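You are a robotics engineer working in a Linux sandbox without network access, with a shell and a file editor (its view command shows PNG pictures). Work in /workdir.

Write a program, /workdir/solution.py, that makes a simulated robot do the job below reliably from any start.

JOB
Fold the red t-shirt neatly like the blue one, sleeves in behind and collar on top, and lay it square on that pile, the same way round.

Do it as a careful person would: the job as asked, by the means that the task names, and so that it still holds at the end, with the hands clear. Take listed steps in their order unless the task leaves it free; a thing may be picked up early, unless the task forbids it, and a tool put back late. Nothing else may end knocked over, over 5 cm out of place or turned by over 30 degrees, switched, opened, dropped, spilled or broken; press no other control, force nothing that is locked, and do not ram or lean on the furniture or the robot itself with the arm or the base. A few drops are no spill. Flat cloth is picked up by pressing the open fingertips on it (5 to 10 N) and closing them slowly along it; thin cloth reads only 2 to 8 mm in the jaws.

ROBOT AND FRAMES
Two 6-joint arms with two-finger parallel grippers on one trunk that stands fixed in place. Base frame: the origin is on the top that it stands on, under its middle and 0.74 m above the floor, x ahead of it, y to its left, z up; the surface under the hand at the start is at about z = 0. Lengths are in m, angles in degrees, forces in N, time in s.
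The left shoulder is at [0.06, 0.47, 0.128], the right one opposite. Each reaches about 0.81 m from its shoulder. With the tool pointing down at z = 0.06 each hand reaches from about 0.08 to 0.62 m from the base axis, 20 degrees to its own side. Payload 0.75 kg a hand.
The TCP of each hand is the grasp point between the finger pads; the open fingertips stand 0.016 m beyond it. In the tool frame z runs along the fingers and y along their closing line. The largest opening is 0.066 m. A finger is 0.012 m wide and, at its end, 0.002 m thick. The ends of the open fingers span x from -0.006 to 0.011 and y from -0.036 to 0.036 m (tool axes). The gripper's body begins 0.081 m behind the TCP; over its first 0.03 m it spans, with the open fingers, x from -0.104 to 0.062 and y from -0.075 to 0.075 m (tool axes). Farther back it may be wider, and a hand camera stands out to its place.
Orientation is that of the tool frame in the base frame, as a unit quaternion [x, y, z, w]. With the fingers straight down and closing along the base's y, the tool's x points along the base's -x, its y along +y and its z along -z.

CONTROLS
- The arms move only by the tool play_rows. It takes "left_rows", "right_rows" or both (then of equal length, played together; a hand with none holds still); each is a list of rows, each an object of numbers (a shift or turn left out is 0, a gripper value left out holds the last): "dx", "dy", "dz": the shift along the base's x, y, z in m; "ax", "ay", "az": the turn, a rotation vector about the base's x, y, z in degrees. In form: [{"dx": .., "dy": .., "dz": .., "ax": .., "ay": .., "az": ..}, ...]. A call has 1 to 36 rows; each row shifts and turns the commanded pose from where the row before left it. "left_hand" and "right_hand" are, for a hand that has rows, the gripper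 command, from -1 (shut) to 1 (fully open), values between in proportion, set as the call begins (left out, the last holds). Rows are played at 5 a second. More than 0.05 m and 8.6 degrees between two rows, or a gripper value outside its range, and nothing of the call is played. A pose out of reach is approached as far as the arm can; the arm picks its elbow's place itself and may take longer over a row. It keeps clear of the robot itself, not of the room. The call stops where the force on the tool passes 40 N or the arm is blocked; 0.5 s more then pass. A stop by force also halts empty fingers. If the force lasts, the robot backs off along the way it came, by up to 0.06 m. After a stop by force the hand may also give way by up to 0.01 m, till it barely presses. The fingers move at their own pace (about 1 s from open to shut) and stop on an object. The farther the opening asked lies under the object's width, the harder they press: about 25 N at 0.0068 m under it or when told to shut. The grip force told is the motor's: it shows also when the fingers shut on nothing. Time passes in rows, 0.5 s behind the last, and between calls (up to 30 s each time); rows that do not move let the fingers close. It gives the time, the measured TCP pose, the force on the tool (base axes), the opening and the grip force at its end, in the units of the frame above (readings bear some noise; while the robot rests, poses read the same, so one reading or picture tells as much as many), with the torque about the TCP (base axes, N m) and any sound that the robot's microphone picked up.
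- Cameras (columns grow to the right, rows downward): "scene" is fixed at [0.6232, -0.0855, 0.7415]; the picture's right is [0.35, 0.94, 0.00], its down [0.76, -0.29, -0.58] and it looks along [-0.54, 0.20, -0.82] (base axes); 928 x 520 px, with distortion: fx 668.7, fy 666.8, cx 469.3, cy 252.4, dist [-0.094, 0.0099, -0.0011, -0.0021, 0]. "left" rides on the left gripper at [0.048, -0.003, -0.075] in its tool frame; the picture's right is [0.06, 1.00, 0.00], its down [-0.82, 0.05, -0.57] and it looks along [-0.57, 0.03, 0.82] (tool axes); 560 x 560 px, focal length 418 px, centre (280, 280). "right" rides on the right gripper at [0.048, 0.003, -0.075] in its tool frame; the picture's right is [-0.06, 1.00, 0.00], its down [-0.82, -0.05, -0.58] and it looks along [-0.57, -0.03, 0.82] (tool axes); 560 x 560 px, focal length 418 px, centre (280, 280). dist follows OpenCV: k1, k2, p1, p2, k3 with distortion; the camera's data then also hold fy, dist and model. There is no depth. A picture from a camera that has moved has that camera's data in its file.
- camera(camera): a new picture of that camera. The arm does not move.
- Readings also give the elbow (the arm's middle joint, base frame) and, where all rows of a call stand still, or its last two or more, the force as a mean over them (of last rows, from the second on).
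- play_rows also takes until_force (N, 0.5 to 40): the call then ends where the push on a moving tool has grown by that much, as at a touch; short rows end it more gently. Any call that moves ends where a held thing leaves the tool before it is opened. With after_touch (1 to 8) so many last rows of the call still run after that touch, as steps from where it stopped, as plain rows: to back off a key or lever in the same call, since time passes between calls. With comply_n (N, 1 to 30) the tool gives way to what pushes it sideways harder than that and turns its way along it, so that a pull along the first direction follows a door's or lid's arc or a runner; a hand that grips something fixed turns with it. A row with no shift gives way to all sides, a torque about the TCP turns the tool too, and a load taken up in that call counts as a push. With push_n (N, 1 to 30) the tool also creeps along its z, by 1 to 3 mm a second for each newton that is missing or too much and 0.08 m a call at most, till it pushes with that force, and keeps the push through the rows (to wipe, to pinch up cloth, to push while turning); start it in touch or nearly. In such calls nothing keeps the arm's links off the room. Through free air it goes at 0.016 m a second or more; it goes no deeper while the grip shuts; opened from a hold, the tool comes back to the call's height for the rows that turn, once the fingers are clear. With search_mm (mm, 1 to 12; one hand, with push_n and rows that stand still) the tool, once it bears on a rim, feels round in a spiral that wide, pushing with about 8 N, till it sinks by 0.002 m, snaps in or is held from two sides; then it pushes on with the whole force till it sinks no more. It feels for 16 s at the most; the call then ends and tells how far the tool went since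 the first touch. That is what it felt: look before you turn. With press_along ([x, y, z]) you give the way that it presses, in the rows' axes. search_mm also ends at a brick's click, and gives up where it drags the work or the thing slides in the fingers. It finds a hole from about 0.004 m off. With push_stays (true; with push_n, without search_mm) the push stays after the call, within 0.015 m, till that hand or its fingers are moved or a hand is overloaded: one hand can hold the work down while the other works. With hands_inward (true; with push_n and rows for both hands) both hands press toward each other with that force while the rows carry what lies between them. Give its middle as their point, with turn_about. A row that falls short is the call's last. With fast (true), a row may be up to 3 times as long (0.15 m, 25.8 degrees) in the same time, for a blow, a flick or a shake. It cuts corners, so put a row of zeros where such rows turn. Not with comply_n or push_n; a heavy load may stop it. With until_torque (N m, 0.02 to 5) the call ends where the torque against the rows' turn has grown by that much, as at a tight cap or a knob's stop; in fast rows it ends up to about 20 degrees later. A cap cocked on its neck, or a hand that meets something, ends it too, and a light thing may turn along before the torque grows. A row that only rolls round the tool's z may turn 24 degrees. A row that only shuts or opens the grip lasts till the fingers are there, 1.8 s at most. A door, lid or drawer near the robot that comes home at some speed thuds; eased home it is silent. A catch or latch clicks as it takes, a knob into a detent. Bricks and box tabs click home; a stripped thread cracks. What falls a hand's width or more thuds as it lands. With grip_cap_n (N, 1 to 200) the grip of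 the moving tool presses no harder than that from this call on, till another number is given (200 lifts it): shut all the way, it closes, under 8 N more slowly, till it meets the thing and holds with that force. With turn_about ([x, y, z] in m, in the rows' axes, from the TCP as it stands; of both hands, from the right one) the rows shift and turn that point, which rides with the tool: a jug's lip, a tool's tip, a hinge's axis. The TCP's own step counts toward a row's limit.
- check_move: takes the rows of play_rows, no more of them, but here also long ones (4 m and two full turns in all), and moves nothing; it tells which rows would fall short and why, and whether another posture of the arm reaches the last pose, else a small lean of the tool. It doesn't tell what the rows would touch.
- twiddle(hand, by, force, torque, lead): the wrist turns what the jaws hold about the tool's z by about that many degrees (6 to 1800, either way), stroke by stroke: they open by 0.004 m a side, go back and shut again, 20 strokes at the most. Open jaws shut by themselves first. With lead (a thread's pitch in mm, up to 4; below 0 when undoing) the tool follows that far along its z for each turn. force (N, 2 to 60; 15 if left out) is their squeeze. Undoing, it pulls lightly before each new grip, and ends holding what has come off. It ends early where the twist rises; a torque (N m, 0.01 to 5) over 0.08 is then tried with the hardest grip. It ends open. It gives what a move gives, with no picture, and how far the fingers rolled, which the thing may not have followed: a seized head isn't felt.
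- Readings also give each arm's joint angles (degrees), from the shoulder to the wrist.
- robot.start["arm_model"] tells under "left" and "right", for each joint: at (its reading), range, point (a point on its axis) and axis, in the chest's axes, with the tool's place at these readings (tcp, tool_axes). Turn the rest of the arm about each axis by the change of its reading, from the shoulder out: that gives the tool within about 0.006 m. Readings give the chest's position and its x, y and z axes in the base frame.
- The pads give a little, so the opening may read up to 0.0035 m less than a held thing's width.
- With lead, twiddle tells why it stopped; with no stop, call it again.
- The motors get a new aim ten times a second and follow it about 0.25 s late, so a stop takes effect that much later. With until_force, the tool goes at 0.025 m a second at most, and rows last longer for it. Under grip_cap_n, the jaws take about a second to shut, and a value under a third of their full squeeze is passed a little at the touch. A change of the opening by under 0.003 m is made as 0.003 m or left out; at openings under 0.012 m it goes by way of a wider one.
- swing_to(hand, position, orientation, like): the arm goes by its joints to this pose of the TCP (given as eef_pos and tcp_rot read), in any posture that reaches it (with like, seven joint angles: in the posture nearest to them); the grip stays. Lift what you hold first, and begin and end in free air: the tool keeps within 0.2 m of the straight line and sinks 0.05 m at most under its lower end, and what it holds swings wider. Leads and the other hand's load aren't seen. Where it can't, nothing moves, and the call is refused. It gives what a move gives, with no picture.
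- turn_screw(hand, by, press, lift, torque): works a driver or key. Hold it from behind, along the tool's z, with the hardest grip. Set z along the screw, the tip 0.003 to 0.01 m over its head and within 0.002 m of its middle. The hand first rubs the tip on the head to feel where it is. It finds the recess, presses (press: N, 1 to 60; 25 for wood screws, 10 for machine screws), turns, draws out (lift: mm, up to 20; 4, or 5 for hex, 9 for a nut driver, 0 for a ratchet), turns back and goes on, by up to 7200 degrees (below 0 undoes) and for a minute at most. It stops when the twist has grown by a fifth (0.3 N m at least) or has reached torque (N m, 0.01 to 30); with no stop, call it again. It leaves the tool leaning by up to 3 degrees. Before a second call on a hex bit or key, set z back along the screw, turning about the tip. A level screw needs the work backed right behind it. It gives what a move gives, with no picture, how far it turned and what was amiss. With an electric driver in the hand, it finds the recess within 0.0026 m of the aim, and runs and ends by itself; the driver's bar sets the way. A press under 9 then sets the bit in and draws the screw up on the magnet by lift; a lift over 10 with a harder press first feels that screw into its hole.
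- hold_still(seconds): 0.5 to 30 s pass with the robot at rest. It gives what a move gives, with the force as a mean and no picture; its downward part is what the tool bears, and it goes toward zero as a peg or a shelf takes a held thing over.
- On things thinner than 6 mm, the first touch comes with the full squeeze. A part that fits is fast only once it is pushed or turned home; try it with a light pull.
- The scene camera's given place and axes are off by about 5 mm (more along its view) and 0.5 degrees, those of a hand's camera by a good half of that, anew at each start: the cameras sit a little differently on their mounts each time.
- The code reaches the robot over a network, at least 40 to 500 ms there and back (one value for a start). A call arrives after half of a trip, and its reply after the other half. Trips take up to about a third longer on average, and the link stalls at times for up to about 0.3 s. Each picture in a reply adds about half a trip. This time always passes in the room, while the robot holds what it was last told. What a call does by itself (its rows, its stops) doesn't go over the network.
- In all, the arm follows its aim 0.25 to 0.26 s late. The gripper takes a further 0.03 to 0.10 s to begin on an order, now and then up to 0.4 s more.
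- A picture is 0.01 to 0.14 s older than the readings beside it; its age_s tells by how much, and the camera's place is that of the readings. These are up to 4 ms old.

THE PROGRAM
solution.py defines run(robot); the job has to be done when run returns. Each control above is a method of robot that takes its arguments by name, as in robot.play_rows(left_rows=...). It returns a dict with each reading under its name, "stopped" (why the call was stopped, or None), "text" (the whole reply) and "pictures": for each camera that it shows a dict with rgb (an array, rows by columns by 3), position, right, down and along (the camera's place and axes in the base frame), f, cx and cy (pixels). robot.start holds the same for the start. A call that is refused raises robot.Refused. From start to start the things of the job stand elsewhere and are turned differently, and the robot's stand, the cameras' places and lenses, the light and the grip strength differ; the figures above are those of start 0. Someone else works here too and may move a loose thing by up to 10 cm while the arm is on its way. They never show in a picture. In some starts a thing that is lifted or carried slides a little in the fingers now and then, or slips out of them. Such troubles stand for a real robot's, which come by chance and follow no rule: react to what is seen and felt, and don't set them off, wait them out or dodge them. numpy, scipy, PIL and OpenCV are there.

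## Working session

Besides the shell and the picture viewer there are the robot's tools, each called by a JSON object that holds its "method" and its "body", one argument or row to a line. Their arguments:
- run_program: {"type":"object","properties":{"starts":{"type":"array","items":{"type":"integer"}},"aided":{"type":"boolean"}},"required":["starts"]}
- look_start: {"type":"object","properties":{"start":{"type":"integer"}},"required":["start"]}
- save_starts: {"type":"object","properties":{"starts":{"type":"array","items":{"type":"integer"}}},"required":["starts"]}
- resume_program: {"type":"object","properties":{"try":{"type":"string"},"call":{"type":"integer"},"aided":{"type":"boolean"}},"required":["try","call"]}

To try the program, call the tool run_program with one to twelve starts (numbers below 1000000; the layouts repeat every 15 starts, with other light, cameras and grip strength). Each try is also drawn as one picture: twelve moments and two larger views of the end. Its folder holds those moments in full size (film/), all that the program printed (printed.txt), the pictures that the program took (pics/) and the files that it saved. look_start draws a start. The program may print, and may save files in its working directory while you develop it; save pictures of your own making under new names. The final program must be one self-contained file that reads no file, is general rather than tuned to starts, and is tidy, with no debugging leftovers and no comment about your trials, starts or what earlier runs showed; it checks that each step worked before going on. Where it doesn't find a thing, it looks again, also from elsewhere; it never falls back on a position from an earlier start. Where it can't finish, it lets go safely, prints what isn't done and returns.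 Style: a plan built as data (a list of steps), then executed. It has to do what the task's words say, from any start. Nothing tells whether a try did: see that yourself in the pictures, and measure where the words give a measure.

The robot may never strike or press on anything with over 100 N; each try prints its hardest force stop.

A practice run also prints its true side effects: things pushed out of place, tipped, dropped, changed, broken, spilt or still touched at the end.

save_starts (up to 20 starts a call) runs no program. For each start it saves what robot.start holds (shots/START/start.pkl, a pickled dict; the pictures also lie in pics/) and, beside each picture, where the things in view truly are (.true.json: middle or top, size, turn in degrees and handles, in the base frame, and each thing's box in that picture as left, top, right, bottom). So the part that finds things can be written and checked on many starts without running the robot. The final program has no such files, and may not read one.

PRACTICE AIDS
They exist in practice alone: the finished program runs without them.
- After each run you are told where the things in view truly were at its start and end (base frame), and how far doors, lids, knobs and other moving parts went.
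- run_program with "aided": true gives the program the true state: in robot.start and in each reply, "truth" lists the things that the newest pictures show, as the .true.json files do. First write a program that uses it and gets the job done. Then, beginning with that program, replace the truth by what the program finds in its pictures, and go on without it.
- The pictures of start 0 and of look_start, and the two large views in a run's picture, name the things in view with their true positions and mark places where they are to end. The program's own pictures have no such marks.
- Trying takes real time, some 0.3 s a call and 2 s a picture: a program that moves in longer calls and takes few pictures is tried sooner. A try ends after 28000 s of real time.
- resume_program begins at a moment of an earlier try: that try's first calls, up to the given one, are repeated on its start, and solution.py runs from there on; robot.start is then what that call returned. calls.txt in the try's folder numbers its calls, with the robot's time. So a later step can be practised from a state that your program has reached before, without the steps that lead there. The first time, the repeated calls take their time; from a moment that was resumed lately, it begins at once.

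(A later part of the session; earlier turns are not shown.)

```bash
cd /workdir; sed -n 1,235p src/f_job.py
```

```text
# ---------------------------------------------------------------- the job

SLEEVE_SPAN = 0.425     # between pinches at the two sleeve ends
PILE_HEIGHT = 0.041
COLLAR_SHOWS = 0.52     # seam score from which a front neckline counts as seen
TOLERANCE = 0.025       # for the size and the edges of the folded shirt


class Eyes:
    """Finds patches of colour with the hand cameras, tied together by a chart of the table's grain."""

    def __init__(self, arms):
        self.arms = arms
        self.grain, self.cover = np.zeros((2, *TABLE.shape), np.float32)
        self.squint = collections.defaultdict(lambda: np.zeros(2))  # how far a camera looks beside its aim

    def views_of(self, target, hands):
        arms, charted = self.arms, self.cover.any()
        arms.park([hand for hand in HANDS if hand not in hands])
        poses = {hand: view_pose(hand, target - self.squint[hand, len(hands)], len(hands) == 2) for hand in hands}
        arms.play([arms.raised(hands, 0.15), poses], step=0.07, turn=16, opening=WIDE_OPEN, fast=True)
        views = [arms.view(camera) for camera in (hands if charted else (*hands, "scene"))]
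        for view, ties in zip(views, register(views, self.grain / np.maximum(self.cover, 1) if charted else None)):
            if ties >= 20:
                grain = view.grain() * (self.cover < 4)
                self.grain += grain
                self.cover += grain != 0
        for hand, view in zip(hands, views):
            self.squint[hand, len(hands)] = np.clip(self.squint[hand, len(hands)] + view.aim() - target, -0.08, 0.08)
        return views[:len(hands)]

    def find(self, colour, z, places, hands=HANDS):
        """Looks at the places in turn, and aims anew until all of the patch has been seen."""
        for target in places:
            views = []
            for _ in range(4):
                if len(hands) == 2:
                    target = np.clip(target, (0.2, -0.3), (0.5, 0.3))
                views += self.views_of(target, hands)
                shape = Shape(views, colour, z)
                if shape.whole or not shape.found:
                    break
                hidden = shape.unseen[np.argmax(np.linalg.norm(shape.unseen - shape.middle, axis=1))]
                target = shape.middle + 0.4 * (hidden - shape.middle)
            if shape.found:
                return shape
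        raise Missed(f"the {colour} shirt is not to be seen")


class Job:
    """What is known about the table, the steps that work on it and the measures that check them."""

    def __init__(self, robot):
        self.arms = Arms(robot)
        self.eyes = Eyes(self.arms)
        self.shirt = None                   # the red shape, until it is touched
        self.bench = np.array([0.34, 0.0])  # the middle of the free part of the table
        self.meeting = None                 # the place there to which the pile is fetched
        self.room = (-0.3, 0.3)             # how far that part goes along y
        self.whereabouts = self.bench       # where the red shirt should be
        self.up = X                         # from its hem to its collar
        self.folded_side = -X               # from its middle to the first side fold
        self.width = None                   # of its body
        self.as_found = True
        self.face_down = False
        self.pile = self.home = None        # the pile's box now, and before it was fetched
        self.pile_top = None                # the shape of the uppermost shirt on it
        self.seat = None                    # shift and turn of the pile under the red shirt
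        self.misses = 0                     # how often the present step has been begun in vain

    # ------------------------------------------------------------ looking and measuring

    def look(self, z=0.005):
        if self.shirt is None:
            self.shirt = self.eyes.find("red", z, [self.whereabouts] + [self.bench + y * Y for y in (0, -0.3, 0.3)])
        elif self.shirt.z != z:
            self.shirt = Shape(self.shirt.views, "red", z)
        self.whereabouts = self.shirt.middle
        return self.shirt

    def look_at_pile(self, guess):
        hand = "left" if guess[1] > 0 else "right"
        places = [guess] + [np.array([0.4, y * SIDE[hand]]) for y in (0.3, 0.6, 0.1)]
        if self.seat:
            self.pile_top = top = self.eyes.find("red", PILE_HEIGHT + 0.015, places, [hand])
            box = top.box(-top.edge(top.middle, -self.pile.up, 0.06)[1])
            shift, turn = self.seat
            self.pile = self.pile._replace(middle=box.middle + turned(shift, heading(box.up)), up=turned(box.up, turn))
        else:
            self.pile_top = top = self.eyes.find("blue", PILE_HEIGHT - 0.01, places, [hand])
            expect(top.whole and top.area > 0.02, "the blue shirt is partly hidden", Missed)
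            box = top.tightest_box(X)
            ups = [turned(box.up, angle) for angle in (0, 90, 180, 270)]
            self.pile = top.box(max(ups, key=lambda up: up @ self.pile.up if self.pile else top.collar(up, box.middle)[1]))
        note("pile", self.pile)

    def lane(self, y, right, left):
        """The y nearest to this one that keeps so far from the things on the right and on the left."""
        return np.clip(y, self.room[0] + right, self.room[1] - left)

    def hem(self):
        """The middle of the hem, the way up the shirt from there, and the body's width."""
        shirt = self.look()
        middle, down, uneven = shirt.edge(shirt.middle, -self.up, 0.09)
        sides = [shirt.edge(middle - down * 0.08, turned(down, angle), 0.05) for angle in (90, -90)]
        across = unit(sides[0][1] - sides[1][1])
        width = (sides[0][0] - sides[1][0]) @ across
        note("hem", middle, down, uneven, width, [side[1:] for side in sides], shirt.area)
        square = all(abs(side[1] @ down) < 0.25 for side in sides) and max(uneven, sides[0][2], sides[1][2]) < 0.02
        expect(square and 1.5 < width / self.pile.width < 1.9, "the hem does not lie straight")
        return middle + turned(down, 90) * (((sides[0][0] + sides[1][0]) / 2 - middle) @ across), -down, width

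    def front(self):
        """The middles of the hem and of the neckline of the shirt that lies open, front up."""
        middle, up, width = self.hem()
        self.width = width
        collar, clarity = self.shirt.collar(up, middle)
        across = turned(up, 90)
        length = (self.shirt.farthest(up) - middle) @ up
        slopes = [length - (self.shirt.rim_from(middle + across * width * side, up) - middle) @ up for side in (0.4, -0.4)]
        note("front", clarity, "skew", (collar - middle) @ across, "length", length, slopes)
        expect(length > 1.2 * width, "the top of the shirt is turned in")
        self.face_down = clarity < COLLAR_SHOWS
        expect(not self.face_down, "the front of the collar does not show")
        slack = 0.006 * self.misses
        expect(max(slopes) < 0.05 + slack and abs((collar - middle) @ across) < 0.016 + slack, "the shirt lies askew")
        return middle, collar

    def first_fold(self):
        """The middle of the folded edge, the way across the shirt from there, and the width that is left."""
        shirt = self.look()
        edge, outward, uneven = shirt.edge(shirt.tightest_box(X).middle, self.folded_side, 0.12)
        self.up = turned(outward, 90) * np.sign(turned(outward, 90) @ self.up)
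        seam, beyond, _ = shirt.edge(edge - self.up * 0.1 - outward * 0.1, -outward, 0.06)
        left = (edge - seam) @ outward
        note("side1", edge, outward, uneven, "left", left, "half", left - self.width / 2, "taper", beyond @ self.up)
        square = uneven < 0.025 and abs(beyond @ self.up) < 0.25
        expect(square and abs(left - (self.width + self.pile.width) / 2) < 0.022, "the first side fold is crooked")
        return edge, -outward, left

    def neat(self, box, fill):
        """Checks that the folded shirt is as wide as the pile and fills its box."""
        note("neat", box.middle, heading(box.up), box[2:], "fill", self.shirt.area / box.length / box.width)
        expect(abs(box.width - self.pile.width) < TOLERANCE, "the folded shirt is not as wide as the pile")
        expect(self.shirt.area > fill * box.length * box.width, "the folded shirt is not square")
        return box

    def strip(self):
        return self.neat(self.look(0.01).tightest_box(self.up), 0.8)

    def packet(self, floor=0.0):
        shirt = self.look(floor + 0.015)
        box = self.neat(shirt.box(-shirt.edge(shirt.middle, -self.up, 0.06)[1]), 0.78)
        expect(abs(box.length - self.pile.length) < TOLERANCE, "the folded shirt is not as long as the pile")
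        return box

    def room_made(self):
        expect(self.look(0.015).farthest(-X)[0] > self.meeting[0] + self.pile.length / 2 + 0.015, "the shirt is in the pile's way")

    def pile_near(self):
        expect(all(abs(self.pile.middle - self.meeting) < (0.028, 0.04)), "the pile is not within reach")

    def on_pile(self):
        box, pile = self.packet(PILE_HEIGHT), self.pile
        square = self.shirt.box(pile.up)
        beside = turned(square.middle - pile.middle, -heading(pile.up))
        collar, clarity = self.shirt.collar(box.up, box.middle)
        note("laid", beside, heading(box.up) - heading(pile.up), square[2:], "collar", (collar - box.middle) @ turned(box.up, 90), clarity)
        expect(clarity > COLLAR_SHOWS and abs((collar - box.middle) @ turned(box.up, 90)) < 0.02, "the collar is not in the middle")
        expect(max(abs(beside) + abs(np.subtract(square[2:], pile[2:])) / 2) < TOLERANCE, "the shirt is not square on the pile")
        expect(not Shape(self.shirt.views, "blue", PILE_HEIGHT).found, "the pile is not under the shirt")
        self.seat = turned(pile.middle - box.middle, -heading(box.up)), heading(pile.up) - heading(box.up)
        self.pile_top = self.shirt

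    def pile_home(self):
        if self.home:
            note("home", self.pile.middle - self.home.middle, heading(self.pile.up) - heading(self.home.up))
            expect(np.linalg.norm(self.pile.middle - self.home.middle) < 0.016 + 0.003 * self.misses, "the pile is not in its place")
        self.home = None

    # ------------------------------------------------------------ handling

    def inset(self, depth):
        """How far inside an edge to pinch: deeper after each miss."""
        return depth + 0.003 * min(self.misses, 3)

    def approach(self, shape, poses, opening):
        self.arms.hover(poses, opening)
        if self.misses < 2:
            expect(not any(shape.has_moved(self.arms.view(hand)) for hand in poses), "something has been moved", Missed)

    def take(self, grasps, opening, push=6):
        shirt, self.shirt = self.shirt, None
        self.approach(shirt, grasps, opening)
        self.arms.press(grasps, push)
        self.arms.play([self.arms.moved(grasps)], opening=0)
        if not all(map(self.arms.holds, grasps)):
            self.arms.let_go(grasps, 0 * X, opening)
            raise Missed("a pinch caught no cloth")

    def carry(self, grasps, legs, ahead, opening=0.036, release=0.02, push=6, step=0.04):
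        """Pinches with both hands, takes them along the legs' stations and lets go."""
        self.take(grasps, opening, push)
        note(VAR.get("peek") and self.arms.view("scene") and "" or "")
        for leg in legs:
            self.arms.play([kept_apart(at.poses(grasps)) for at in leg], step=step, pause=2 if leg[-1].z > 0.2 else 0)
            expect(all(map(self.arms.holds, HANDS)), "the cloth slipped out")
            note(self.arms.view("scene") and "")
        self.arms.let_go(HANDS, ahead, release)

    def fold_over(self, spots, hinge, ahead, thickness, opening, inward):
        """Takes two spots of an edge round a fold line and lays them down on the other side."""
        legs = [[Swing(hinge, ahead, angle, thickness * angle / 180, 0.004 + thickness * angle / 180, tilt) for angle, tilt in leg]
                for leg in (((25, 0), (50, 0), (80, 0)), ((110, 10), (135, 20), (160, 25), (180, 25)))]
        self.carry(choose_grasps(spots, legs, inward, ahead), legs, ahead, opening, step=0.032)

    def slide(self, spots, middle, goal, spin):
        """Presses on the shirt and slides it till its middle lies at the goal, turned by spin."""
        route = [{} for _ in range(2 + int(abs(spin) / 25))]
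        for hand, spot in spots.items():
            yaw = heading(goal + turned(spot - middle, spin) - SHOULDER[hand][:2]) - spin
            for part, poses in zip(np.linspace(0, 1, len(route)), route):
                poses[hand] = pinch_pose(hand, middle + (goal - middle) * part + turned(spot - middle, spin * part), yaw + spin * part)
        shirt, self.shirt = self.shirt, None
        self.arms.park([hand for hand in HANDS if hand not in spots])
        self.approach(shirt, route[0], VAR.get("slideop", WIDE_OPEN))
        self.arms.rub(route, 4)
        self.up, self.whereabouts = turned(self.up, spin), goal

    def trail(self, hand):
        """Lets the shirt hang from one hand and draws it out on the free table."""
        self.arms.park([other for other in HANDS if other != hand])
        side, y, here = SIDE[hand], self.bench[1], self.arms.pose(hand)
        if self.home:
            places = [(0.54, self.lane(-0.05, 0.16, 0.24), z) for z in (0.4, 0.06)]
```

```bash
cd /workdir; sed -n 235,450p src/f_job.py
```

```text
            places = [(0.54, self.lane(-0.05, 0.16, 0.24), z) for z in (0.4, 0.06)]
        else:
            places = [(0.56, y + side * 0.15, 0.46), (0.23, y - side * 0.11, 0.07), (0.18, y - side * 0.15, 0.015)]
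        route = [np.r_[place, here[3], 0, 0] for place in [(*here[:2], 0.3), (0.4, y + side * 0.15, 0.5)] + places]
        self.whereabouts = np.mean(places, axis=0)[:2]
        self.arms.play([{hand: pose} for pose in route], step=0.04)
        self.arms.let_go([hand], 0 * X, 0.04)

    def draw_out(self, spot, floor=0.0):
        hand = "left" if spot[1] + self.bench[1] > 0 else "right"
        self.arms.park([other for other in HANDS if other != hand])
        self.take({hand: pinch_pose(hand, spot, heading(spot - SHOULDER[hand][:2]), floor=floor)}, 0.04)
        self.trail(hand)

    def free_hands(self):
        """Lays down what the hands still hold and lifts them."""
        holding = sorted(filter(self.arms.holds, HANDS), key=lambda hand: -SIDE[hand] * self.bench[1])[:1]
        others = [hand for hand in HANDS if hand not in holding]
        self.arms.play([self.arms.moved(others)], opening=WIDE_OPEN)
        self.arms.play([self.arms.raised(others, 0.15)])
        for hand in holding:
            self.trail(hand)

    def push_pile(self, goal, up):
        """Slides the pile by its lowest shirt toward a goal, as far as one hand can with its fingertips leading."""
        pile = self.pile
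        quarter = round(heading(turned(goal - pile.middle, -heading(pile.up))) / 90)
        ahead, behind = turned(pile.up, 90 * quarter), (pile.length, pile.width)[quarter % 2] / 2 + 0.014
        travel, aside = turned(goal - pile.middle, -heading(ahead))
        course = turned((1, np.clip(1.15 * aside / travel, -0.4, 0.4)), heading(ahead))
        spin = np.clip(wrap(heading(up) - heading(pile.up)), -100 * travel, 100 * travel)

        def stroke(hand):
            yaw = heading(ahead) if quarter % 2 else yaws_for(hand, pile.middle - ahead * behind, heading(ahead) + 90)[0]
            with contextlib.suppress(Trouble):
                for part in np.linspace(0, 1, 2 + int(travel / 0.07)):
                    spot = pile.middle + course * travel * part - turned(course * behind + ahead * 0.02 * (part == 0), spin * part)
                    pose = pinch_pose(hand, spot, yaw + spin * part, 12 * (way(yaw) @ ahead), leeway=0)
                    expect(pose[4:] @ ahead > -4, "the fingertips would not lead")
                    yield {hand: pose}

        route = max((list(stroke(hand)) for hand in sorted(HANDS, key=lambda hand: -SIDE[hand] * goal[1])), key=len)
        expect(len(route) > 1, "no hand gets behind the pile")
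        hands = list(route[0])
        self.arms.park([hand for hand in HANDS if hand not in hands])
        with contextlib.suppress(Trouble):
            self.approach(self.pile_top, route[0], WIDE_OPEN)
            if VAR.get("float", 0):
                self.arms.press(route[0], 2)
                self.arms.play([self.arms.moved(hands, up=VAR.get("float", 0))])
                z = self.arms.pose(*hands)[2]
                for poses in route[1:]:
                    self.arms.play([{hand: shifted(pose, up=z) for hand, pose in poses.items()}], step=0.012)
            else:
                self.arms.rub(route, 2)
        reached = self.arms.pose(*hands)[:2] + course * behind
        self.arms.play([self.arms.moved(hands, -ahead * 0.02, 0.012), self.arms.moved(hands, -ahead * 0.03, 0.1)])
        self.look_at_pile(reached)

    # ------------------------------------------------------------ steps

    def survey(self):
        first = [self.arms.view(camera, picture) for camera, picture in self.arms.robot.start["pictures"].items()]
        red = max((Shape([view], "red", 0.02) for view in first), key=lambda shape: shape.area)
        self.shirt, self.whereabouts = None, red.middle if red.found else self.bench
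        views = self.look().views
        blue = max((Shape([view], "blue", PILE_HEIGHT) for view in views), key=lambda shape: shape.area)
        self.look_at_pile(blue.middle if blue.found else np.array([0.4, -0.4]))
        bare = np.any([np.any(view.from_above(("wood", "red")), axis=0) for view in views + self.pile_top.views], axis=0)
        things = TABLE.xy[morph(~bare, cv2.MORPH_OPEN, 4) & (abs(TABLE.xy[..., 0] - 0.36) < 0.17)][:, 1]
        y = self.shirt.middle[1]
        self.room = things[things < y - 0.1].max(initial=-0.6), things[things > y + 0.1].min(initial=0.6)
        self.bench = np.array([0.34, self.lane(-0.05 if self.room[0] < -0.26 else 0.05, 0.25, 0.255)])
        self.meeting = np.array([0.295, self.lane(np.sign(self.pile.middle[1]) * 0.1, 0.18, 0.24)])

    def room_to_work(self):
        note("room", self.room, self.bench)
        expect(self.room[1] - self.room[0] > SLEEVE_SPAN, "there is no room to spread the shirt")

    def clear_bench(self):
        """After a setback: takes the shirt off the fetched pile and pushes that back."""
        if self.home:
            self.seat = None
            shirt = self.look(PILE_HEIGHT)
            cells = TABLE.xy[morph(shirt.mask, cv2.MORPH_ERODE, 6)]
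            out = abs(turned(cells - self.pile.middle, -heading(self.pile.up))) - np.array(self.pile[2:]) / 2
            nearest = np.argmin(out.max(1))
            if out[nearest].max() < 0:
                self.draw_out(cells[nearest], PILE_HEIGHT)
            self.look_at_pile(self.pile.middle)
            self.shirt = None
            self.return_pile()

    def spread(self):
        """Stretches the shirt between two tips that lie far apart and draws it out on the table."""
        shirt, y = self.look(0.008), self.bench[1]
        if self.as_found:
            lines = shirt.outline[:, None] - shirt.outline
            ends = np.unravel_index(np.argmax(np.linalg.norm(lines, axis=2) + 0.15 * lines[..., 1]), lines.shape[:2])
            tips = shirt.outline[list(ends)]
        else:
            tips = shirt.farthest(X), shirt.farthest_from(shirt.farthest(X))
        first, second = (shirt.inside_tip(tip, self.inset(0.015)) for tip in tips)
        spots = between_hands(first, second)
        span = SLEEVE_SPAN if self.as_found else span_of(spots)
        self.up, self.face_down = -X, True
        if span < 0.9 * SLEEVE_SPAN:
            return self.draw_out(first)
        spin = spin_to(spots, X)
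        lift = [Station((first + second) / 2, 0.11, inward=24),
                Station((0.45, y), 0.32, spin, span=max(0.29, span_of(spots) - 0.01), inward=30),
                Station((0.5, y), 0.31, spin, span=span, inward=30)]
        lay = [Station((x, y), z, spin, span=span - 0.003, inward=30) for x, z in ((0.48, 0.266), (0.28, 0.066), (0.21, 0.016))]
        self.carry(choose_grasps(spots, [lift, lay], 24), [lift, lay], 0 * X, opening=0.045, release=0.04)
        self.as_found, self.whereabouts = False, self.bench

    def lay_flat(self):
        """Hangs the shirt from its hem corners and lays it out, turned over if it lies face down."""
        middle, up, _ = self.hem()
        y, across = self.bench[1], turned(up, 90)
        spots = between_hands(*(self.shirt.rim_from(middle + up * 0.014, side) - side * 0.014 for side in (across, -across)))
        spin, span = spin_to(spots, X), span_of(spots) - VAR.get("slack0", 0.002)
        back = np.sign(up[0]) * (-1 if self.face_down else 1)
        lift = [Station(middle + up * 0.03, 0.065), Station((0.345 - np.sign(up[0]) * 0.015, y), 0.255, span=span)]
        lift += [Station((0.345 + back * out, y), 0.385, spin, span=span) for out in (0.11, 0.205)]
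        lay = [Station((0.345 + back * out, y), z, spin, max(back, 0) * tilt * X, span)
               for out, z, tilt in ((0.172, 0.348, 0), (-0.13, 0.055, 20), (-0.187, 0.008, 30))]
        self.carry(choose_grasps(spots, [lift, lay], 12), [lift, lay], -back * X, opening=0.04)
        self.up, self.face_down, self.whereabouts = back * X, False, self.bench

    def fold_first_side(self):
        """Hangs the shirt from one fold line, turns it crosswise and lays it face down with that side on top."""
        middle, collar = self.front()
        up = unit(collar - middle)
        hands = HANDS if self.bench[1] > 0 else HANDS[::-1]
        side = turned(up, -90 * SIDE[hands[0]] * np.sign(up[0]))
        inside = (middle + collar) / 2 + side * (self.pile.width / 2 + VAR.get("wide1", 0.0))
        high, low = (self.shirt.rim_from(inside, end) - end * self.inset(VAR.get("in1", 0.026)) for end in (up, -up))
        spots = dict(zip(hands, (high, low)))
        spin = spin_to(spots, X)
        ahead = -X * np.sign(turned(side, spin)[0])
        start, centre = (low + high) / 2, np.array([0.35, self.lane(0.02 * SIDE[hands[0]], 0.22, 0.27)])
        end = centre + ahead * 0.125
        lift = [Station(start - side * 0.02, 0.065), Station((start + centre * X) / 2, 0.285),
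                Station(centre * (1, 0.5), 0.38, spin * 0.3), Station(centre, 0.38, spin * 0.65),
                Station(centre - ahead * 0.11, 0.38, spin), Station(end - ahead * 0.33, 0.372, spin)]
        lay = [Station(end - ahead * 0.32, 0.32, spin), Station(end - ahead * 0.06, 0.055, spin, -15 * ahead),
               Station(end - ahead * 0.01, 0.009, spin, -VAR.get("tilt1", 30) * ahead)]
        self.carry(choose_grasps(spots, [lift, lay], 0), [lift, lay], ahead * 0.7, VAR.get("op1", 0.05))
        self.up, self.folded_side, self.whereabouts = turned(up, spin), ahead, centre

    def fold_second_side(self):
        """Folds the other side over by its hem corner and the end of its sleeve."""
        edge, out, left = self.first_fold()
        shirt, half = self.shirt, self.pile.width / 2
        hinge = edge + out * ((left - self.width / 2 + half) / 2 + half + VAR.get("wide2", 0.008))
        corners = (shirt.farthest(out - self.up), shirt.farthest(out + 0.4 * self.up))
        spots = between_hands(*(shirt.inside_tip(corner, self.inset(0.018)) for corner in corners))
        self.fold_over(spots, hinge, -out, VAR.get("thick2", 0.006), 0.036, 6)
        self.whereabouts = edge + out * half

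    def turn_lengthwise(self):
        """Turns the strip on the table till its collar points to the robot."""
        middle, self.up, length, _ = self.strip()
        spots = between_hands(*(middle + end * (length / 2 - VAR.get("pressin", 0.05)) for end in (self.up, -self.up)))
        spin = wrap(180 - heading(self.up))
        self.slide(spots, middle, np.array([0.325, self.lane(0.0, 0.18, 0.23)]), spin - np.sign(spin) * VAR.get("short", 0))

    def spots_at_end(self, box, end, depth, inset):
        """Two spots so deep inside one end of the folded shirt and so far from its sides."""
        inside = box.middle + end * (box.length / 2 - 0.055)
        left, right = (self.shirt.rim_from(inside, turned(end, angle)) for angle in (90, -90))
        half = turned(end, 90) * max(np.linalg.norm(left - right) / 2 - inset, 0.056)
        pair = [(left + right) / 2 + side for side in (half, -half)]
        out = np.mean([(self.shirt.rim_from(spot, end) - spot) @ end for spot in pair]) - self.inset(depth)
        return between_hands(*(spot + end * out for spot in pair))

    def fold_across(self):
        """Folds the shoulders over on to the hem."""
        middle, down, length, _ = box = self.strip()
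        spots = self.spots_at_end(box, down, VAR.get("deep3", 0.016), VAR.get("inset3", 0.018))
        hinge = (self.shirt.edge(middle, -down, 0.06)[0] + middle + down * length / 2) / 2 + down * VAR.get("hinge", 0.002)
        self.fold_over(spots, hinge, -down, 0.012, VAR.get("op3", 0.044), 0)
        self.up, self.whereabouts = -down, hinge - down * self.pile.length / 2

    def slide_aside(self):
        """Slides the folded shirt beyond the place where the pile is to stand."""
        middle, self.up, length, _ = self.packet()
        goal = self.meeting + X * (self.pile.length / 2 + 0.05 + length / 2)
        self.slide({"left" if goal[1] > 0 else "right": middle + X * 0.025}, middle, goal, -heading(self.up))

    def fetch_pile(self):
        self.look_at_pile(self.pile.middle)
        self.home = self.home or self.pile
        self.push_pile(self.meeting, X)

    def lay_on_pile(self):
        """Lifts the folded edge and draws the shirt up on to the pile by it."""
        self.shirt = None
        box, pile = self.packet(), self.pile
        spots = self.spots_at_end(box, -box.up, VAR.get("deep", 0.011), VAR.get("inset", 0.024))
        start, spin = sum(spots.values()) / 2, spin_to(spots, pile.up)
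        end = pile.middle - pile.up * (box.length / 2 - VAR.get("gather", 0.02))

        def station(place, z, spin, tilt):
            return Station(place, PILE_HEIGHT + z, spin, tilt * pile.up, span_of(spots) - VAR.get("slack", 0.002), None)

        high = VAR.get("high", 0.06)
        lift = [station(start - pile.up * 0.015, 0.02, 0, 5), station(0.6 * start + 0.4 * end, high, spin, 20)]
        lay = [station(end + pile.up * high, high, spin, 20), station(end, 0.015, spin, 20)]
        self.carry(choose_grasps(spots, [lift, lay], 0), [lift, lay], -pile.up, VAR.get("op4", 0.04), push=8, step=0.02, release=0.025)
        self.up, self.whereabouts = pile.up, pile.middle

    def return_pile(self):
        self.push_pile(self.home.middle, self.home.up)
```

```bash
cd /workdir; ls runs | tail -14; grep -E "slideaside" runs/013_start21/log.txt | cut -c1-170; echo; grep -E "slideaside" runs/013_start26/log.txt | cut -c1-170
```

```text
012_start27
012_start29
013_start15
013_start16
013_start17
013_start18
013_start19
013_start21
013_start22
013_start23
013_start25
013_start26
013_start27
013_start29
[1301] slideaside begin
[1301] slideaside neat [0.441 0.009] 3.814 (0.200 0.183) fill 0.860
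[1304] slideaside #113 t178 l [0.324 0.298 0.337] [-1  8  0] e [-6 -2  7] F [ 4 -2  4] w66.0 
[1307] slideaside #114 t182 r [0.459 0.    0.161] [45 15 16] e [-6 -9  1] F [-7 -9 -4] w66.0 
[1308] slideaside #115 t183 r [0.469 0.011 0.063] [46 13 14] e [2 2 2] F [2 2 2] w66.0 
[1309] slideaside moved 0.000
[1314] slideaside #117 t184 r [0.467 0.01  0.013] [45 13 13] e [1 1 3] F [1 1 2] w66.0 
[1326] slideaside #118 t186 r [0.468 0.011 0.009] [45 13 13] e [ 0  1 -4] F [2 2 5] w66.0 
[1339] slideaside #119 t187 r [0.468 0.011 0.009] [45 13 13] e [0 0 0] F [2 2 6] w66.0 
[1366] slideaside #120 t189 r [ 0.552 -0.013  0.008] [42 22 21] e [-13  12  -1] F [-8 -4  6] w66.0 
[1381] slideaside #121 t193 l [0.32  0.148 0.473] [ 77  10 -68] e [ 5  3 -3] F [ 4 -1  4] w66.0 r [ 0.345 -0.16   0.463] [-80   6  63] e [ 19  -5 -12] F [ 0  0 -3] w66.0 
[1383] slideaside #123 truth {'corners': [[0.431, -0.1, 0.005], [0.601, -0.11, 0.02], [0.608, 0.053, 0.02], [0.434, 0.068, 0.019]], 'top_z': 0.037, 'own_corners': [[0.596

[1389] slideaside begin
[1389] slideaside neat [0.41  0.052] 8.095 (0.192 0.189) fill 0.875
[1392] slideaside #115 t185 r [ 0.32  -0.303  0.347] [1 8 1] e [-9 -4 17] F [1 0 2] w65.6 
[1395] slideaside #116 t188 l [0.426 0.055 0.159] [-31   3  -6] e [-8  3 -1] F [-6  7 -4] w66.0 
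[1396] slideaside #117 t190 l [0.436 0.053 0.064] [-31   1   0] e [1 1 4] F [-3  3  0] w66.0 
[1397] slideaside moved 0.001
[1402] slideaside #119 t191 l [0.435 0.051 0.012] [-31   0   0] e [0 0 2] F [-1  2  2] w66.0 
[1412] slideaside #120 t192 l [0.436 0.05  0.009] [-31   0   0] e [ 1 -1 -4] F [1 0 5] w66.0 
[1424] slideaside #121 t194 l [0.436 0.05  0.008] [-31   0   0] e [ 0  0 -1] F [-1  2  6] w65.8 
[1452] slideaside #122 t196 l [0.55  0.052 0.008] [-40  15 -14] e [-10 -10  -1] F [-7  4  6] w66.0 
[1466] slideaside #123 t200 l [0.363 0.181 0.461] [ 80   8 -63] e [ 16   6 -13] F [ 1  0 -3] w66.0 r [ 0.279 -0.114  0.469] [-78   7  71] e [ 8  0 -7] F [3 2 4] w65.6 
[1469] slideaside #125 truth {'corners': [[0.378, 0.076, 0.017], [0.473, -0.066, 0.009], [0.611, 0.021, 0.004], [0.521, 0.178, 0.012]], 'top_z': 0.044, 'own_corners': [[0
[1470] slideaside SETBACK the shirt is in the pile's way 
[1471] slideaside #126 t202 l [0.362 0.181 0.462] [ 80   8 -63] e [-1  0  1] F [ 0  0 -2] w66.0 r [ 0.279 -0.113  0.47 ] [-79   7  71] e [0 1 0] F [4 2 3] w65.6 
[1472] slideaside #127 t203 l [0.362 0.181 0.462] [ 80   8 -63] e [0 0 0] F [ 0 -2 -2] w66.0 r [ 0.278 -0.113  0.47 ] [-79   7  71] e [0 0 0] F [4 2 3] w65.6 
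[1472] slideaside begin
[1472] slideaside neat [0.494 0.05 ] 11.310 (0.220 0.230) fill 0.628
[1472] slideaside LAX the folded shirt is not as wide as the pile
[1472] slideaside LAX the folded shirt is not square
[1472] slideaside LAX the folded shirt is not as long as the pile
[1475] slideaside #128 t206 r [ 0.324 -0.301  0.338] [0 8 1] e [-6 -1  8] F [1 0 2] w65.6 
[1478] slideaside #129 t209 l [0.511 0.056 0.16 ] [-28  17 -13] e [-7  6  0] F [-8  6 -3] w66.0 
[1481] slideaside #130 t210 l [0.519 0.05  0.064] [-28  15  -7] e [0 0 4] F [-2  4  0] w66.0 
[1482] slideaside moved 0.006
[1485] slideaside #132 t212 l [0.519 0.048 0.013] [-27  14  -7] e [-1 -2  3] F [ 1 -1  2] w66.0 
[1493] slideaside #133 t213 l [0.52  0.046 0.007] [-27  14  -8] e [ 1 -1 -5] F [0 0 4] w66.0 
[1504] slideaside #134 t214 l [0.52  0.046 0.006] [-27  14  -8] e [ 0  0 -1] F [ 3 -2  8] w66.0 
[1518] slideaside #135 t216 l [0.57  0.056 0.007] [-38  19 -15] e [-5 -5  1] F [ 0 -2  4] w66.0 
[1529] slideaside #136 t219 l [0.359 0.178 0.467] [ 77  10 -65] e [11  2 -8] F [ 2 -2  1] w66.0 r [ 0.297 -0.125  0.472] [-76   8  72] e [ 6  2 -5] F [4 3 4] w65.6 
[1531] slideaside #138 truth {'corners': [[0.428, 0.095, 0.017], [0.51, -0.052, 0.009], [0.653, 0.02, 0.004], [0.579, 0.184, 0.012]], 'top_z': 0.043, 'own_corners': [[0.5
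```

```bash
cd /workdir; cat dev/top.py dev/sum.py dev/pw.py; sed -n 1,80p dev/fake.py
```

```text
# top.py cols size half  RUN:start:tag ...   (tag[@k]: registered top view, k-th occurrence (default first, * all); =pattern: raw picture; ~pattern raw crop round shirt)
from lib import *
cols,size,half=int(sys.argv[1]),int(sys.argv[2]),float(sys.argv[3])
ims=[];lab=[]
def pick(L,k):
    if k=='*': return L
    if '_' in k: a,b=k.split('_'); return L[int(a):int(b)]
    return L[int(k):][:1]
for it in sys.argv[4:]:
  run,ss,tags=it.split(':')
  for s in (ss.split(',') if ss else [d.split('start')[1] for d in sorted(glob.glob(f'/workdir/runs/{int(run):03d}_*'))]):
   D=glob.glob(f'/workdir/runs/{int(run):03d}_*start{s}')[0]
   for tag in tags.split(','):
    tag,k=(tag+'@0').split('@')[:2]
    if tag[0] in '=~':
        for f in pick(sorted(glob.glob(f'{D}/shot_*{tag[1:]}*.pkl')),k):
            v=loadview(f); im=v.rgb
            if tag[0]=='~':
                n,l,st,ce=cv2.connectedComponentsWithStats(morph(v.red,cv2.MORPH_CLOSE,15).astype(np.uint8))
                if n>1:
                    j=1+st[1:,4].argmax(); h=min(260,max(st[j,2:4])//2+30); c=np.clip(st[j,:2]+st[j,2:4]//2,h,np.array(im.shape[1::-1])-h); im=im[c[1]-h:c[1]+h,c[0]-h:c[0]+h]
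            if v.axes[1][2]>.3: im=im[::-1,::-1]
            ims.append(cv2.resize(im,(size,size),interpolation=cv2.INTER_AREA if len(im)>size else cv2.INTER_CUBIC)[::-1,::-1]); lab.append(f'{s} {v.name}')
        continue
    G=[]
    for f in sorted(glob.glob(f'{D}/shot_*_left_{tag}.pkl')):
        g=glob.glob(f'{D}/shot_%03d_right_{tag}.pkl'%(int(f.split('shot_')[1].split('_')[0])+1))
        if g: G.append([f]+g)
    for fs in pick(G,k):
        w=[loadview(f) for f in fs]; register(w); T=w[-1].truth.get('red merino t-shirt'); z=.055 if 'pile' in tag and k!='0' else .008
        S=Shape(w,'red',z); B=S.tightest_box(X); c=B[0]; g=Grid(c-half,c+half,2*half/size)
        A=[v.from_above(('rgb','clear'),g,z) for v in w]
        im=np.ascontiguousarray(sum(a*m[...,None] for a,m in A)/np.maximum(1,sum(m*1. for a,m in A))[...,None])
        if T:
            for q,col in zip(T['own_corners']+[T['neck']],[(0,255,0)]*2+[(0,255,255)]*2+[(255,255,0)]): dot(im,g,q,col)
        for x in np.arange(0,.7,.05):
            for y in np.arange(-.8,.5,.05): dot(im,g,(x,y),(255,255,255),0)
        ims.append(im); lab.append(f'{s} {tag[:7]} {w[0].name[:3]} %.3fx%.3f'%B[2:]+(' z%.3f'%T['top_z'] if T else ''))
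show(ims,cols,lab)
import glob,sys,re
run=int(sys.argv[1]); keys=sys.argv[2].split(',')
for D in sorted(glob.glob(f'/workdir/runs/{run:03d}_*')):
    if len(sys.argv)>3 and D.split('start')[1] not in sys.argv[3].split(','): continue
    L=open(D+'/log.txt').read().split('\n'); print('==',D.split('start')[1],re.sub(r"'wall': \d+,? ?|'",'',L[0][L[0].index('{'):]))
    last=None
    for l in L:
        w=l.split()
        if len(w)>2 and w[1]=='clearbench' and last and 'all' not in keys: break
        if len(w)>2 and w[2] in keys:
            t=re.sub(r'\s+',' ',' '.join(w[2:])).replace('0.','.')
            if t!=last: print('  ',w[1][:7],t[:150])
            last=t
# pw.py RUN tag [starts]: per pinch: z, lean, force, width before/after closing, widths after later legs
import sys,glob,re
for D in sorted(glob.glob('/workdir/runs/%03d_*'%int(sys.argv[1]))):
    s=D.split('start')[1]
    if len(sys.argv)>3 and s not in sys.argv[3].split(','): continue
    R=[]
    for l in open(D+'/log.txt'):
        if f'] {sys.argv[2]} #' in l and 'truth' not in l:
            R.append({h:(float(p.split()[2]),[int(x) for x in a.split()],int(F.split()[2]),float(w)) for h,p,a,F,w in re.findall(r' ([lr]) \[([^\]]*)\] \[([^\]]*)\] e \[[^\]]*\] F \[([^\]]*)\] w([-\d.]+)',l)})
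    for i in range(1,len(R)):
        if R[i].keys()==R[i-1].keys() and all(R[i][h][3]<15<R[i-1][h][3] for h in R[i]):
            print(s,' | '.join('%s z%2d %-14s F%2d>%2d w%.1f>%s'%(h,R[i][h][0]*1000,R[i][h][1],R[i-1][h][2],R[i][h][2],R[i][h][3],'>'.join('%.1f'%r[h][3] for r in R[i+1:i+3] if h in r)) for h in R[i]))
# dry run: ideal arm, pictures replayed from an earlier try (checks for crashes, reach, clearance)
import sys,glob,pickle,os,numpy as np
os.makedirs('/tmp/fake',exist_ok=True); os.chdir('/tmp/fake'); os.system('rm -f *')
exec(open('/workdir/solution.py').read())
class Fake:
    Refused=KeyboardInterrupt
    def __init__(s,start,pics):
        s.start=pickle.load(open(f'/workdir/shots/{start}/start.pkl','rb')); s.r={k:v for k,v in s.start.items() if k!='pictures'}; s.r['text']=''; s.pics=pics
    def play_rows(s,**k):
        r=s.r=dict(s.r); n=len(k.get('left_rows') or k['right_rows']); worst=[1,0,0,0]
        for i in range(n):
            for h in HANDS:
                if h+'_rows' in k:
                    x=k[h+'_rows'][i]; d=np.array([x[a] for a in ('dx','dy','dz')]); a=np.array([x[a] for a in ('ax','ay','az')]); m=3 if k.get('fast') else 1
                    assert np.linalg.norm(d)<=.05*m and np.linalg.norm(a)<=8.6*m
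                    r[h+'_eef_pos']=r[h+'_eef_pos']+d; r[h+'_tcp_rot']=(Rotation.from_rotvec(a,degrees=True)*Rotation.from_quat(r[h+'_tcp_rot'])).as_quat()
                    if h+'_hand' in k: r[h+'_width']=max(.003,(k[h+'_hand']+1)*.033)
            P={h:as_pose(h,np.array(r[h+'_eef_pos']),Rotation.from_quat(r[h+'_tcp_rot'])) for h in HANDS}; worst[0]=min(worst[0],gap_between(P))
            for h in HANDS:
                w,_,p,ro=posture(h,P[h]); worst[1:]=np.maximum(worst[1:],[np.linalg.norm(w),np.linalg.norm(p)+200*(np.linalg.norm(p)<14),abs(ro)])
        if worst[0]<.012 or worst[1]>.597 or worst[2]>123 or worst[3]>170: print('  !!',TAG[0],np.array(worst),P)
        return r
    def camera(s,camera): return s.pics(s,camera)

YP={0:-.384,1:-.534,2:-.534,3:-.584,4:-.434,5:-.584,6:-.284,7:-.584,8:-.534,9:-.534,10:-.434,11:-.184,12:-.384,13:-.484,14:-.484}
class FV:
    def __init__(s,P): s.P=P
    def from_above(s,layers,grid=TABLE,z=0):
        def m(p): return cv2.fillPoly(np.zeros(grid.shape,np.uint8),[np.round((np.array(p)-grid.low)/grid.cell).astype(np.int32)[:,::-1]],1)>0
        L=dict(red=m(s.P['red']),blue=m(s.P['blue']),clear=np.ones(grid.shape,bool)); L['wood']=~L['blue']&(grid.xy[...,1]<YP[st]+.715)
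        return [L[l] for l in layers]
def rect(c,a,b): return np.array(c)+np.array([(-a,-b),(a,-b),(a,b),(-a,b)])/2
def views_of(self,target,hands):
    A=self.arms; A.park([h for h in HANDS if h not in hands])
    A.play([A.raised(hands,.15),{h:view_pose(h,target,len(hands)==2) for h in hands}],step=.07,turn=16,opening=.066,fast=True)
    t=TAG[0]; J=JOB[0]; y=J.bench[1]; n=W[t]=W.get(t,0)+1
    if t=='survey': W['blue']=rect((.335 if st%15 in(1,9) else .385,YP[st%15]),.19,.172); W['red']=np.array([(.1,0),(.01,.11),(-.09,0),(.03,-.11)])+(.36,YP[st%15]+.39)
    if t=='spread': W['red']=rect((.34,y),.26,.29) if not(BAD and n<3) else [rect((.4,y),.2,.1),np.array([(.56,y+np.sign(y)*.15),(.4,y-np.sign(y)*.04),(.18,y-np.sign(y)*.15),(.35,y+np.sign(y)*.04)])][n-1]
    if t=='layflat': W['red']=rect((.315 if J.up[0]>0 else .36,y),.38,.29); W['c']=np.array([.45 if J.up[0]>0 else .22,y]); W['cl']=.3 if BAD and n==1 else .8
    if t=='foldfirstside': W['y']=target[1]; a=J.folded_side[0]; u=J.up[1]; W['red']=np.array([(0,-.19),(.23,-.19),(.23,.03),(.29,.04),(.31,.11),(.1,.19),(0,.17)])*(-a,u)+(.35+a*.125,target[1])
    if t=='foldsecondside': W['red']=rect((.35+J.folded_side[0]*.04,W['y']),.17,.385)
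    if t=='turnlengthwise': W['red']=turned(rect((0,0),.385,.17),heading(J.up))+J.whereabouts
    if t in('foldacross','slideaside'): W['red']=turned(rect((0,0),.195,.172),heading(J.up))+J.whereabouts
    if t=='fetchpile' and not np.allclose(target,J.pile.middle): W['blue']=rect(target,.19,.172)
    if t=='layonpile': W['red']=rect(J.whereabouts,.195,.172); W['blue']=rect((0,0),0,0)
    if t=='returnpile': W['red']=rect(target,.2,.172)
    if t in('foldacross','slideaside','layonpile'): W['c']=W['red'].mean(0)
    return [FV(W)]
JOB=[0]; _i=Job.__init__
def init(s,r): _i(s,r); JOB[0]=s
Job.__init__=init; Eyes.views_of=views_of; Arms.view=lambda s,c,p=None:FV(W); Shape.has_moved=lambda s,v:False
Shape.collar=lambda s,up,spine:(W.get('c'),W.get('cl') if s.colour=='red' else up[0]); Spy.camera=lambda s,c:0
for a in sys.argv[1:]:
    BAD=a[-1]=='b'; st=int(a.rstrip('b')); YP[st]=YP[st%15]
    W=dict(red=rect((.36,YP[st]+.39),.2,.2),blue=rect((0,0),0,0)); print('start',a); run(Fake(st,None))
```

```bash
cd /workdir; grep -E "fetchpile" runs/013_start21/log.txt | cut -c1-150; grep -E "layonpile" runs/013_start21/log.txt | head -6| cut -c1-250; for s in 15 16 17 18 19 22 23 25 26 29; do echo == $s; grep -E "(slideaside|layonpile) neat" runs/013_start$s/log.txt | cut -c1-100; done
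```

```text
[1384] fetchpile begin
[1387] fetchpile #124 t197 l [0.325 0.298 0.339] [0 8 0] e [-5 -2  9] F [2 0 2] w66.0 
[1389] fetchpile #125 t199 r [ 0.353 -0.184  0.435] [-120   32   30] e [-2 -2  5] F [2 2 2] w66.0 
[1391] fetchpile #126 truth {'corners': [[0.431, -0.1, 0.005], [0.601, -0.11, 0.02], [0.608, 0.053, 0.02], [0.434, 0.068, 0.019]], 'top_z': 0.037, 'ow
[1391] fetchpile slabs (([ 0.385 -0.284] -89.000) ([ 0.391 -0.278] -91.000))
[1391] fetchpile pile ([ 0.389 -0.285] [1.    0.026] 0.191 0.173)
[1395] fetchpile #127 t204 r [ 0.424 -0.404  0.167] [91 -2 11] e [-6  1  7] F [2 1 2] w66.0 
[1398] fetchpile #128 t205 r [ 0.43  -0.406  0.06 ] [92  0 12] e [ 0 -2  0] F [1 1 2] w66.0 
[1399] fetchpile moved 0.000
[1401] fetchpile #130 t207 r [ 0.431 -0.406  0.011] [91  0 12] e [ 1 -2  1] F [0 0 1] w66.0 
[1402] fetchpile #131 t208 r [ 0.432 -0.406  0.007] [92  0 12] e [ 1  0 -4] F [2 1 2] w66.0 
[1404] fetchpile #132 t209 r [ 0.431 -0.406  0.005] [91  0 12] e [ 0  0 -2] F [0 1 2] w66.0 
[1405] fetchpile #133 t210 r [ 0.431 -0.406  0.003] [91  0 12] e [ 0  0 -2] F [1 0 6] w66.0 
[1406] fetchpile #134 t212 r [ 0.431 -0.406  0.002] [91  0 12] e [0 0 0] F [1 0 5] w66.0 
[1407] fetchpile #135 t212 r [ 0.428 -0.406  0.002] [92 -1 12] e [-3  0 -6] F [ 1  0 -2] w66.0 
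[1410] fetchpile #136 t215 r [ 0.406 -0.324  0.004] [91  0 12] e [ 4 -5  2] F [ 4  0 -1] w66.0 
[1421] fetchpile #137 t217 r [ 0.374 -0.258  0.004] [90  0 12] e [-1 -3  1] F [ 0 -4  3] w65.7 
[1442] fetchpile #138 t219 r [ 0.348 -0.19   0.002] [90  0 12] e [0 0 0] F [-3 -5  3] w66.0 
[1460] fetchpile #139 t220 r [ 0.323 -0.126  0.002] [90  0 12] e [ 2 -1  0] F [-2 -8  5] w66.0 
[1468] fetchpile #140 t222 r [ 0.317 -0.149  0.09 ] [91 -1 11] e [ -6   8 -12] F [ 0  0 -2] w66.0 
[1471] fetchpile #141 t225 r [ 0.178 -0.066  0.432] [239  13  55] e [ 6  5 -1] F [ 1  0 -2] w66.0 
[1472] fetchpile #142 truth {'corners': [[0.413, 0.021, 0.019], [0.537, -0.108, 0.018], [0.64, 0.021, 0.019], [0.516, 0.135, 0.016]], 'top_z': 0.038, 
[1472] fetchpile slabs (([ 0.31  -0.027] -88.000) ([ 0.391 -0.278] -91.000))
[1479] fetchpile #143 t231 r [ 0.287 -0.121  0.443] [-106   31   50] e [-1  2 10] F [2 4 4] w66.0 
[1481] fetchpile #144 truth {'corners': [[0.413, 0.021, 0.019], [0.537, -0.108, 0.018], [0.64, 0.021, 0.019], [0.516, 0.135, 0.016]], 'top_z': 0.038, 
[1481] fetchpile slabs (([ 0.31  -0.027] -88.000) ([ 0.391 -0.278] -91.000))
[1481] fetchpile pile ([ 0.311 -0.028] [1.    0.026] 0.191 0.171)
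[1481] layonpile begin
[1484] layonpile #145 t235 l [0.329 0.153 0.471] [ 75  10 -70] e [ 4  0 -6] F [ 4 -1  3] w66.0 r [ 0.331 -0.162  0.475] [-80   9  67] e [ 1 -4 -1] F [-3  0 -3] w66.0 
[1485] layonpile #147 truth {'corners': [[0.413, 0.021, 0.019], [0.537, -0.108, 0.018], [0.64, 0.021, 0.019], [0.516, 0.135, 0.016]], 'top_z': 0.038, 'own_corners': [[0.614, 0.007, 0.01], [0.552, -0.051, 0.008], [0.58, 0.021, 0.02], [0.52, -0.018, 0.
[1485] layonpile slabs (([ 0.31  -0.027] -88.000) ([ 0.391 -0.278] -91.000))
[1486] layonpile neat [0.531 0.016] 1.909 (0.228 0.247) fill 0.549
[1486] layonpile LAX the folded shirt is not as wide as the pile
== 15
[1325] slideaside neat [ 0.431 -0.007] 2.264 (0.185 0.205) fill 0.907
[1456] layonpile neat [ 0.526 -0.095] -0.000 (0.186 0.208) fill 0.895
[1590] layonpile neat [ 0.297 -0.106] 9.764 (0.193 0.209) fill 0.890
== 16
[1426] slideaside neat [ 0.426 -0.026] 1.638 (0.196 0.170) fill 0.878
[1581] layonpile neat [ 0.524 -0.09 ] 3.814 (0.195 0.175) fill 0.893
[1780] layonpile neat [ 0.304 -0.144] -5.711 (0.175 0.173) fill 0.902
== 17
[1410] slideaside neat [ 0.417 -0.022] 6.264 (0.193 0.179) fill 0.853
[1591] layonpile neat [ 0.533 -0.091] 0.000 (0.204 0.180) fill 0.820
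[1846] layonpile neat [ 0.295 -0.1  ] -5.711 (0.198 0.177) fill 0.868
== 18
[1394] slideaside neat [ 0.412 -0.075] -3.264 (0.188 0.178) fill 0.852
[1554] layonpile neat [ 0.529 -0.092] 0.000 (0.196 0.178) fill 0.844
[1716] layonpile neat [ 0.289 -0.107] 4.591 (0.189 0.185) fill 0.870
== 19
[1399] slideaside neat [0.422 0.01 ] 5.814 (0.190 0.179) fill 0.881
[1549] layonpile neat [ 0.526 -0.09 ] -1.909 (0.193 0.182) fill 0.867
[1740] layonpile neat [ 0.286 -0.1  ] 6.545 (0.177 0.179) fill 0.926
== 22
[1468] slideaside neat [ 0.413 -0.076] -0.045 (0.184 0.174) fill 0.868
[1627] layonpile neat [ 0.523 -0.094] 1.909 (0.185 0.180) fill 0.843
[1826] layonpile neat [ 0.303 -0.104] -8.211 (0.185 0.180) fill 0.867
== 23
[1527] slideaside neat [ 0.409 -0.005] 9.711 (0.187 0.183) fill 0.876
[1684] layonpile neat [ 0.527 -0.092] 1.909 (0.189 0.187) fill 0.847
[1928] layonpile neat [ 0.291 -0.107] 0.045 (0.176 0.176) fill 0.938
== 25
[1354] slideaside neat [0.413 0.008] 5.545 (0.187 0.175) fill 0.904
[1516] layonpile neat [ 0.525 -0.099] -1.909 (0.191 0.180) fill 0.864
[1690] layonpile neat [ 0.306 -0.117] -3.409 (0.187 0.178) fill 0.929
== 26
[1389] slideaside neat [0.41  0.052] 8.095 (0.192 0.189) fill 0.875
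[1472] slideaside neat [0.494 0.05 ] 11.310 (0.220 0.230) fill 0.628
[1605] layonpile neat [0.543 0.058] 21.801 (0.198 0.195) fill 0.818
[1829] layonpile neat [0.289 0.065] 18.634 (0.197 0.196) fill 0.872
== 29
[1405] slideaside neat [0.419 0.005] 4.362 (0.192 0.174) fill 0.842
[1585] layonpile neat [ 0.523 -0.09 ] 1.909 (0.193 0.180) fill 0.824
[1764] layonpile neat [ 0.308 -0.117] -1.909 (0.188 0.187) fill 0.809
```

```bash
cd /workdir/dev; python3 top.py 6 300 .15 13:16,18,21,23,25,26:foldacross@-1,slideaside@0,layonpile@-1; cd ..; ls pics | head
```

```text
a.png
m.png
m0.png
m1.png
m2.png
```

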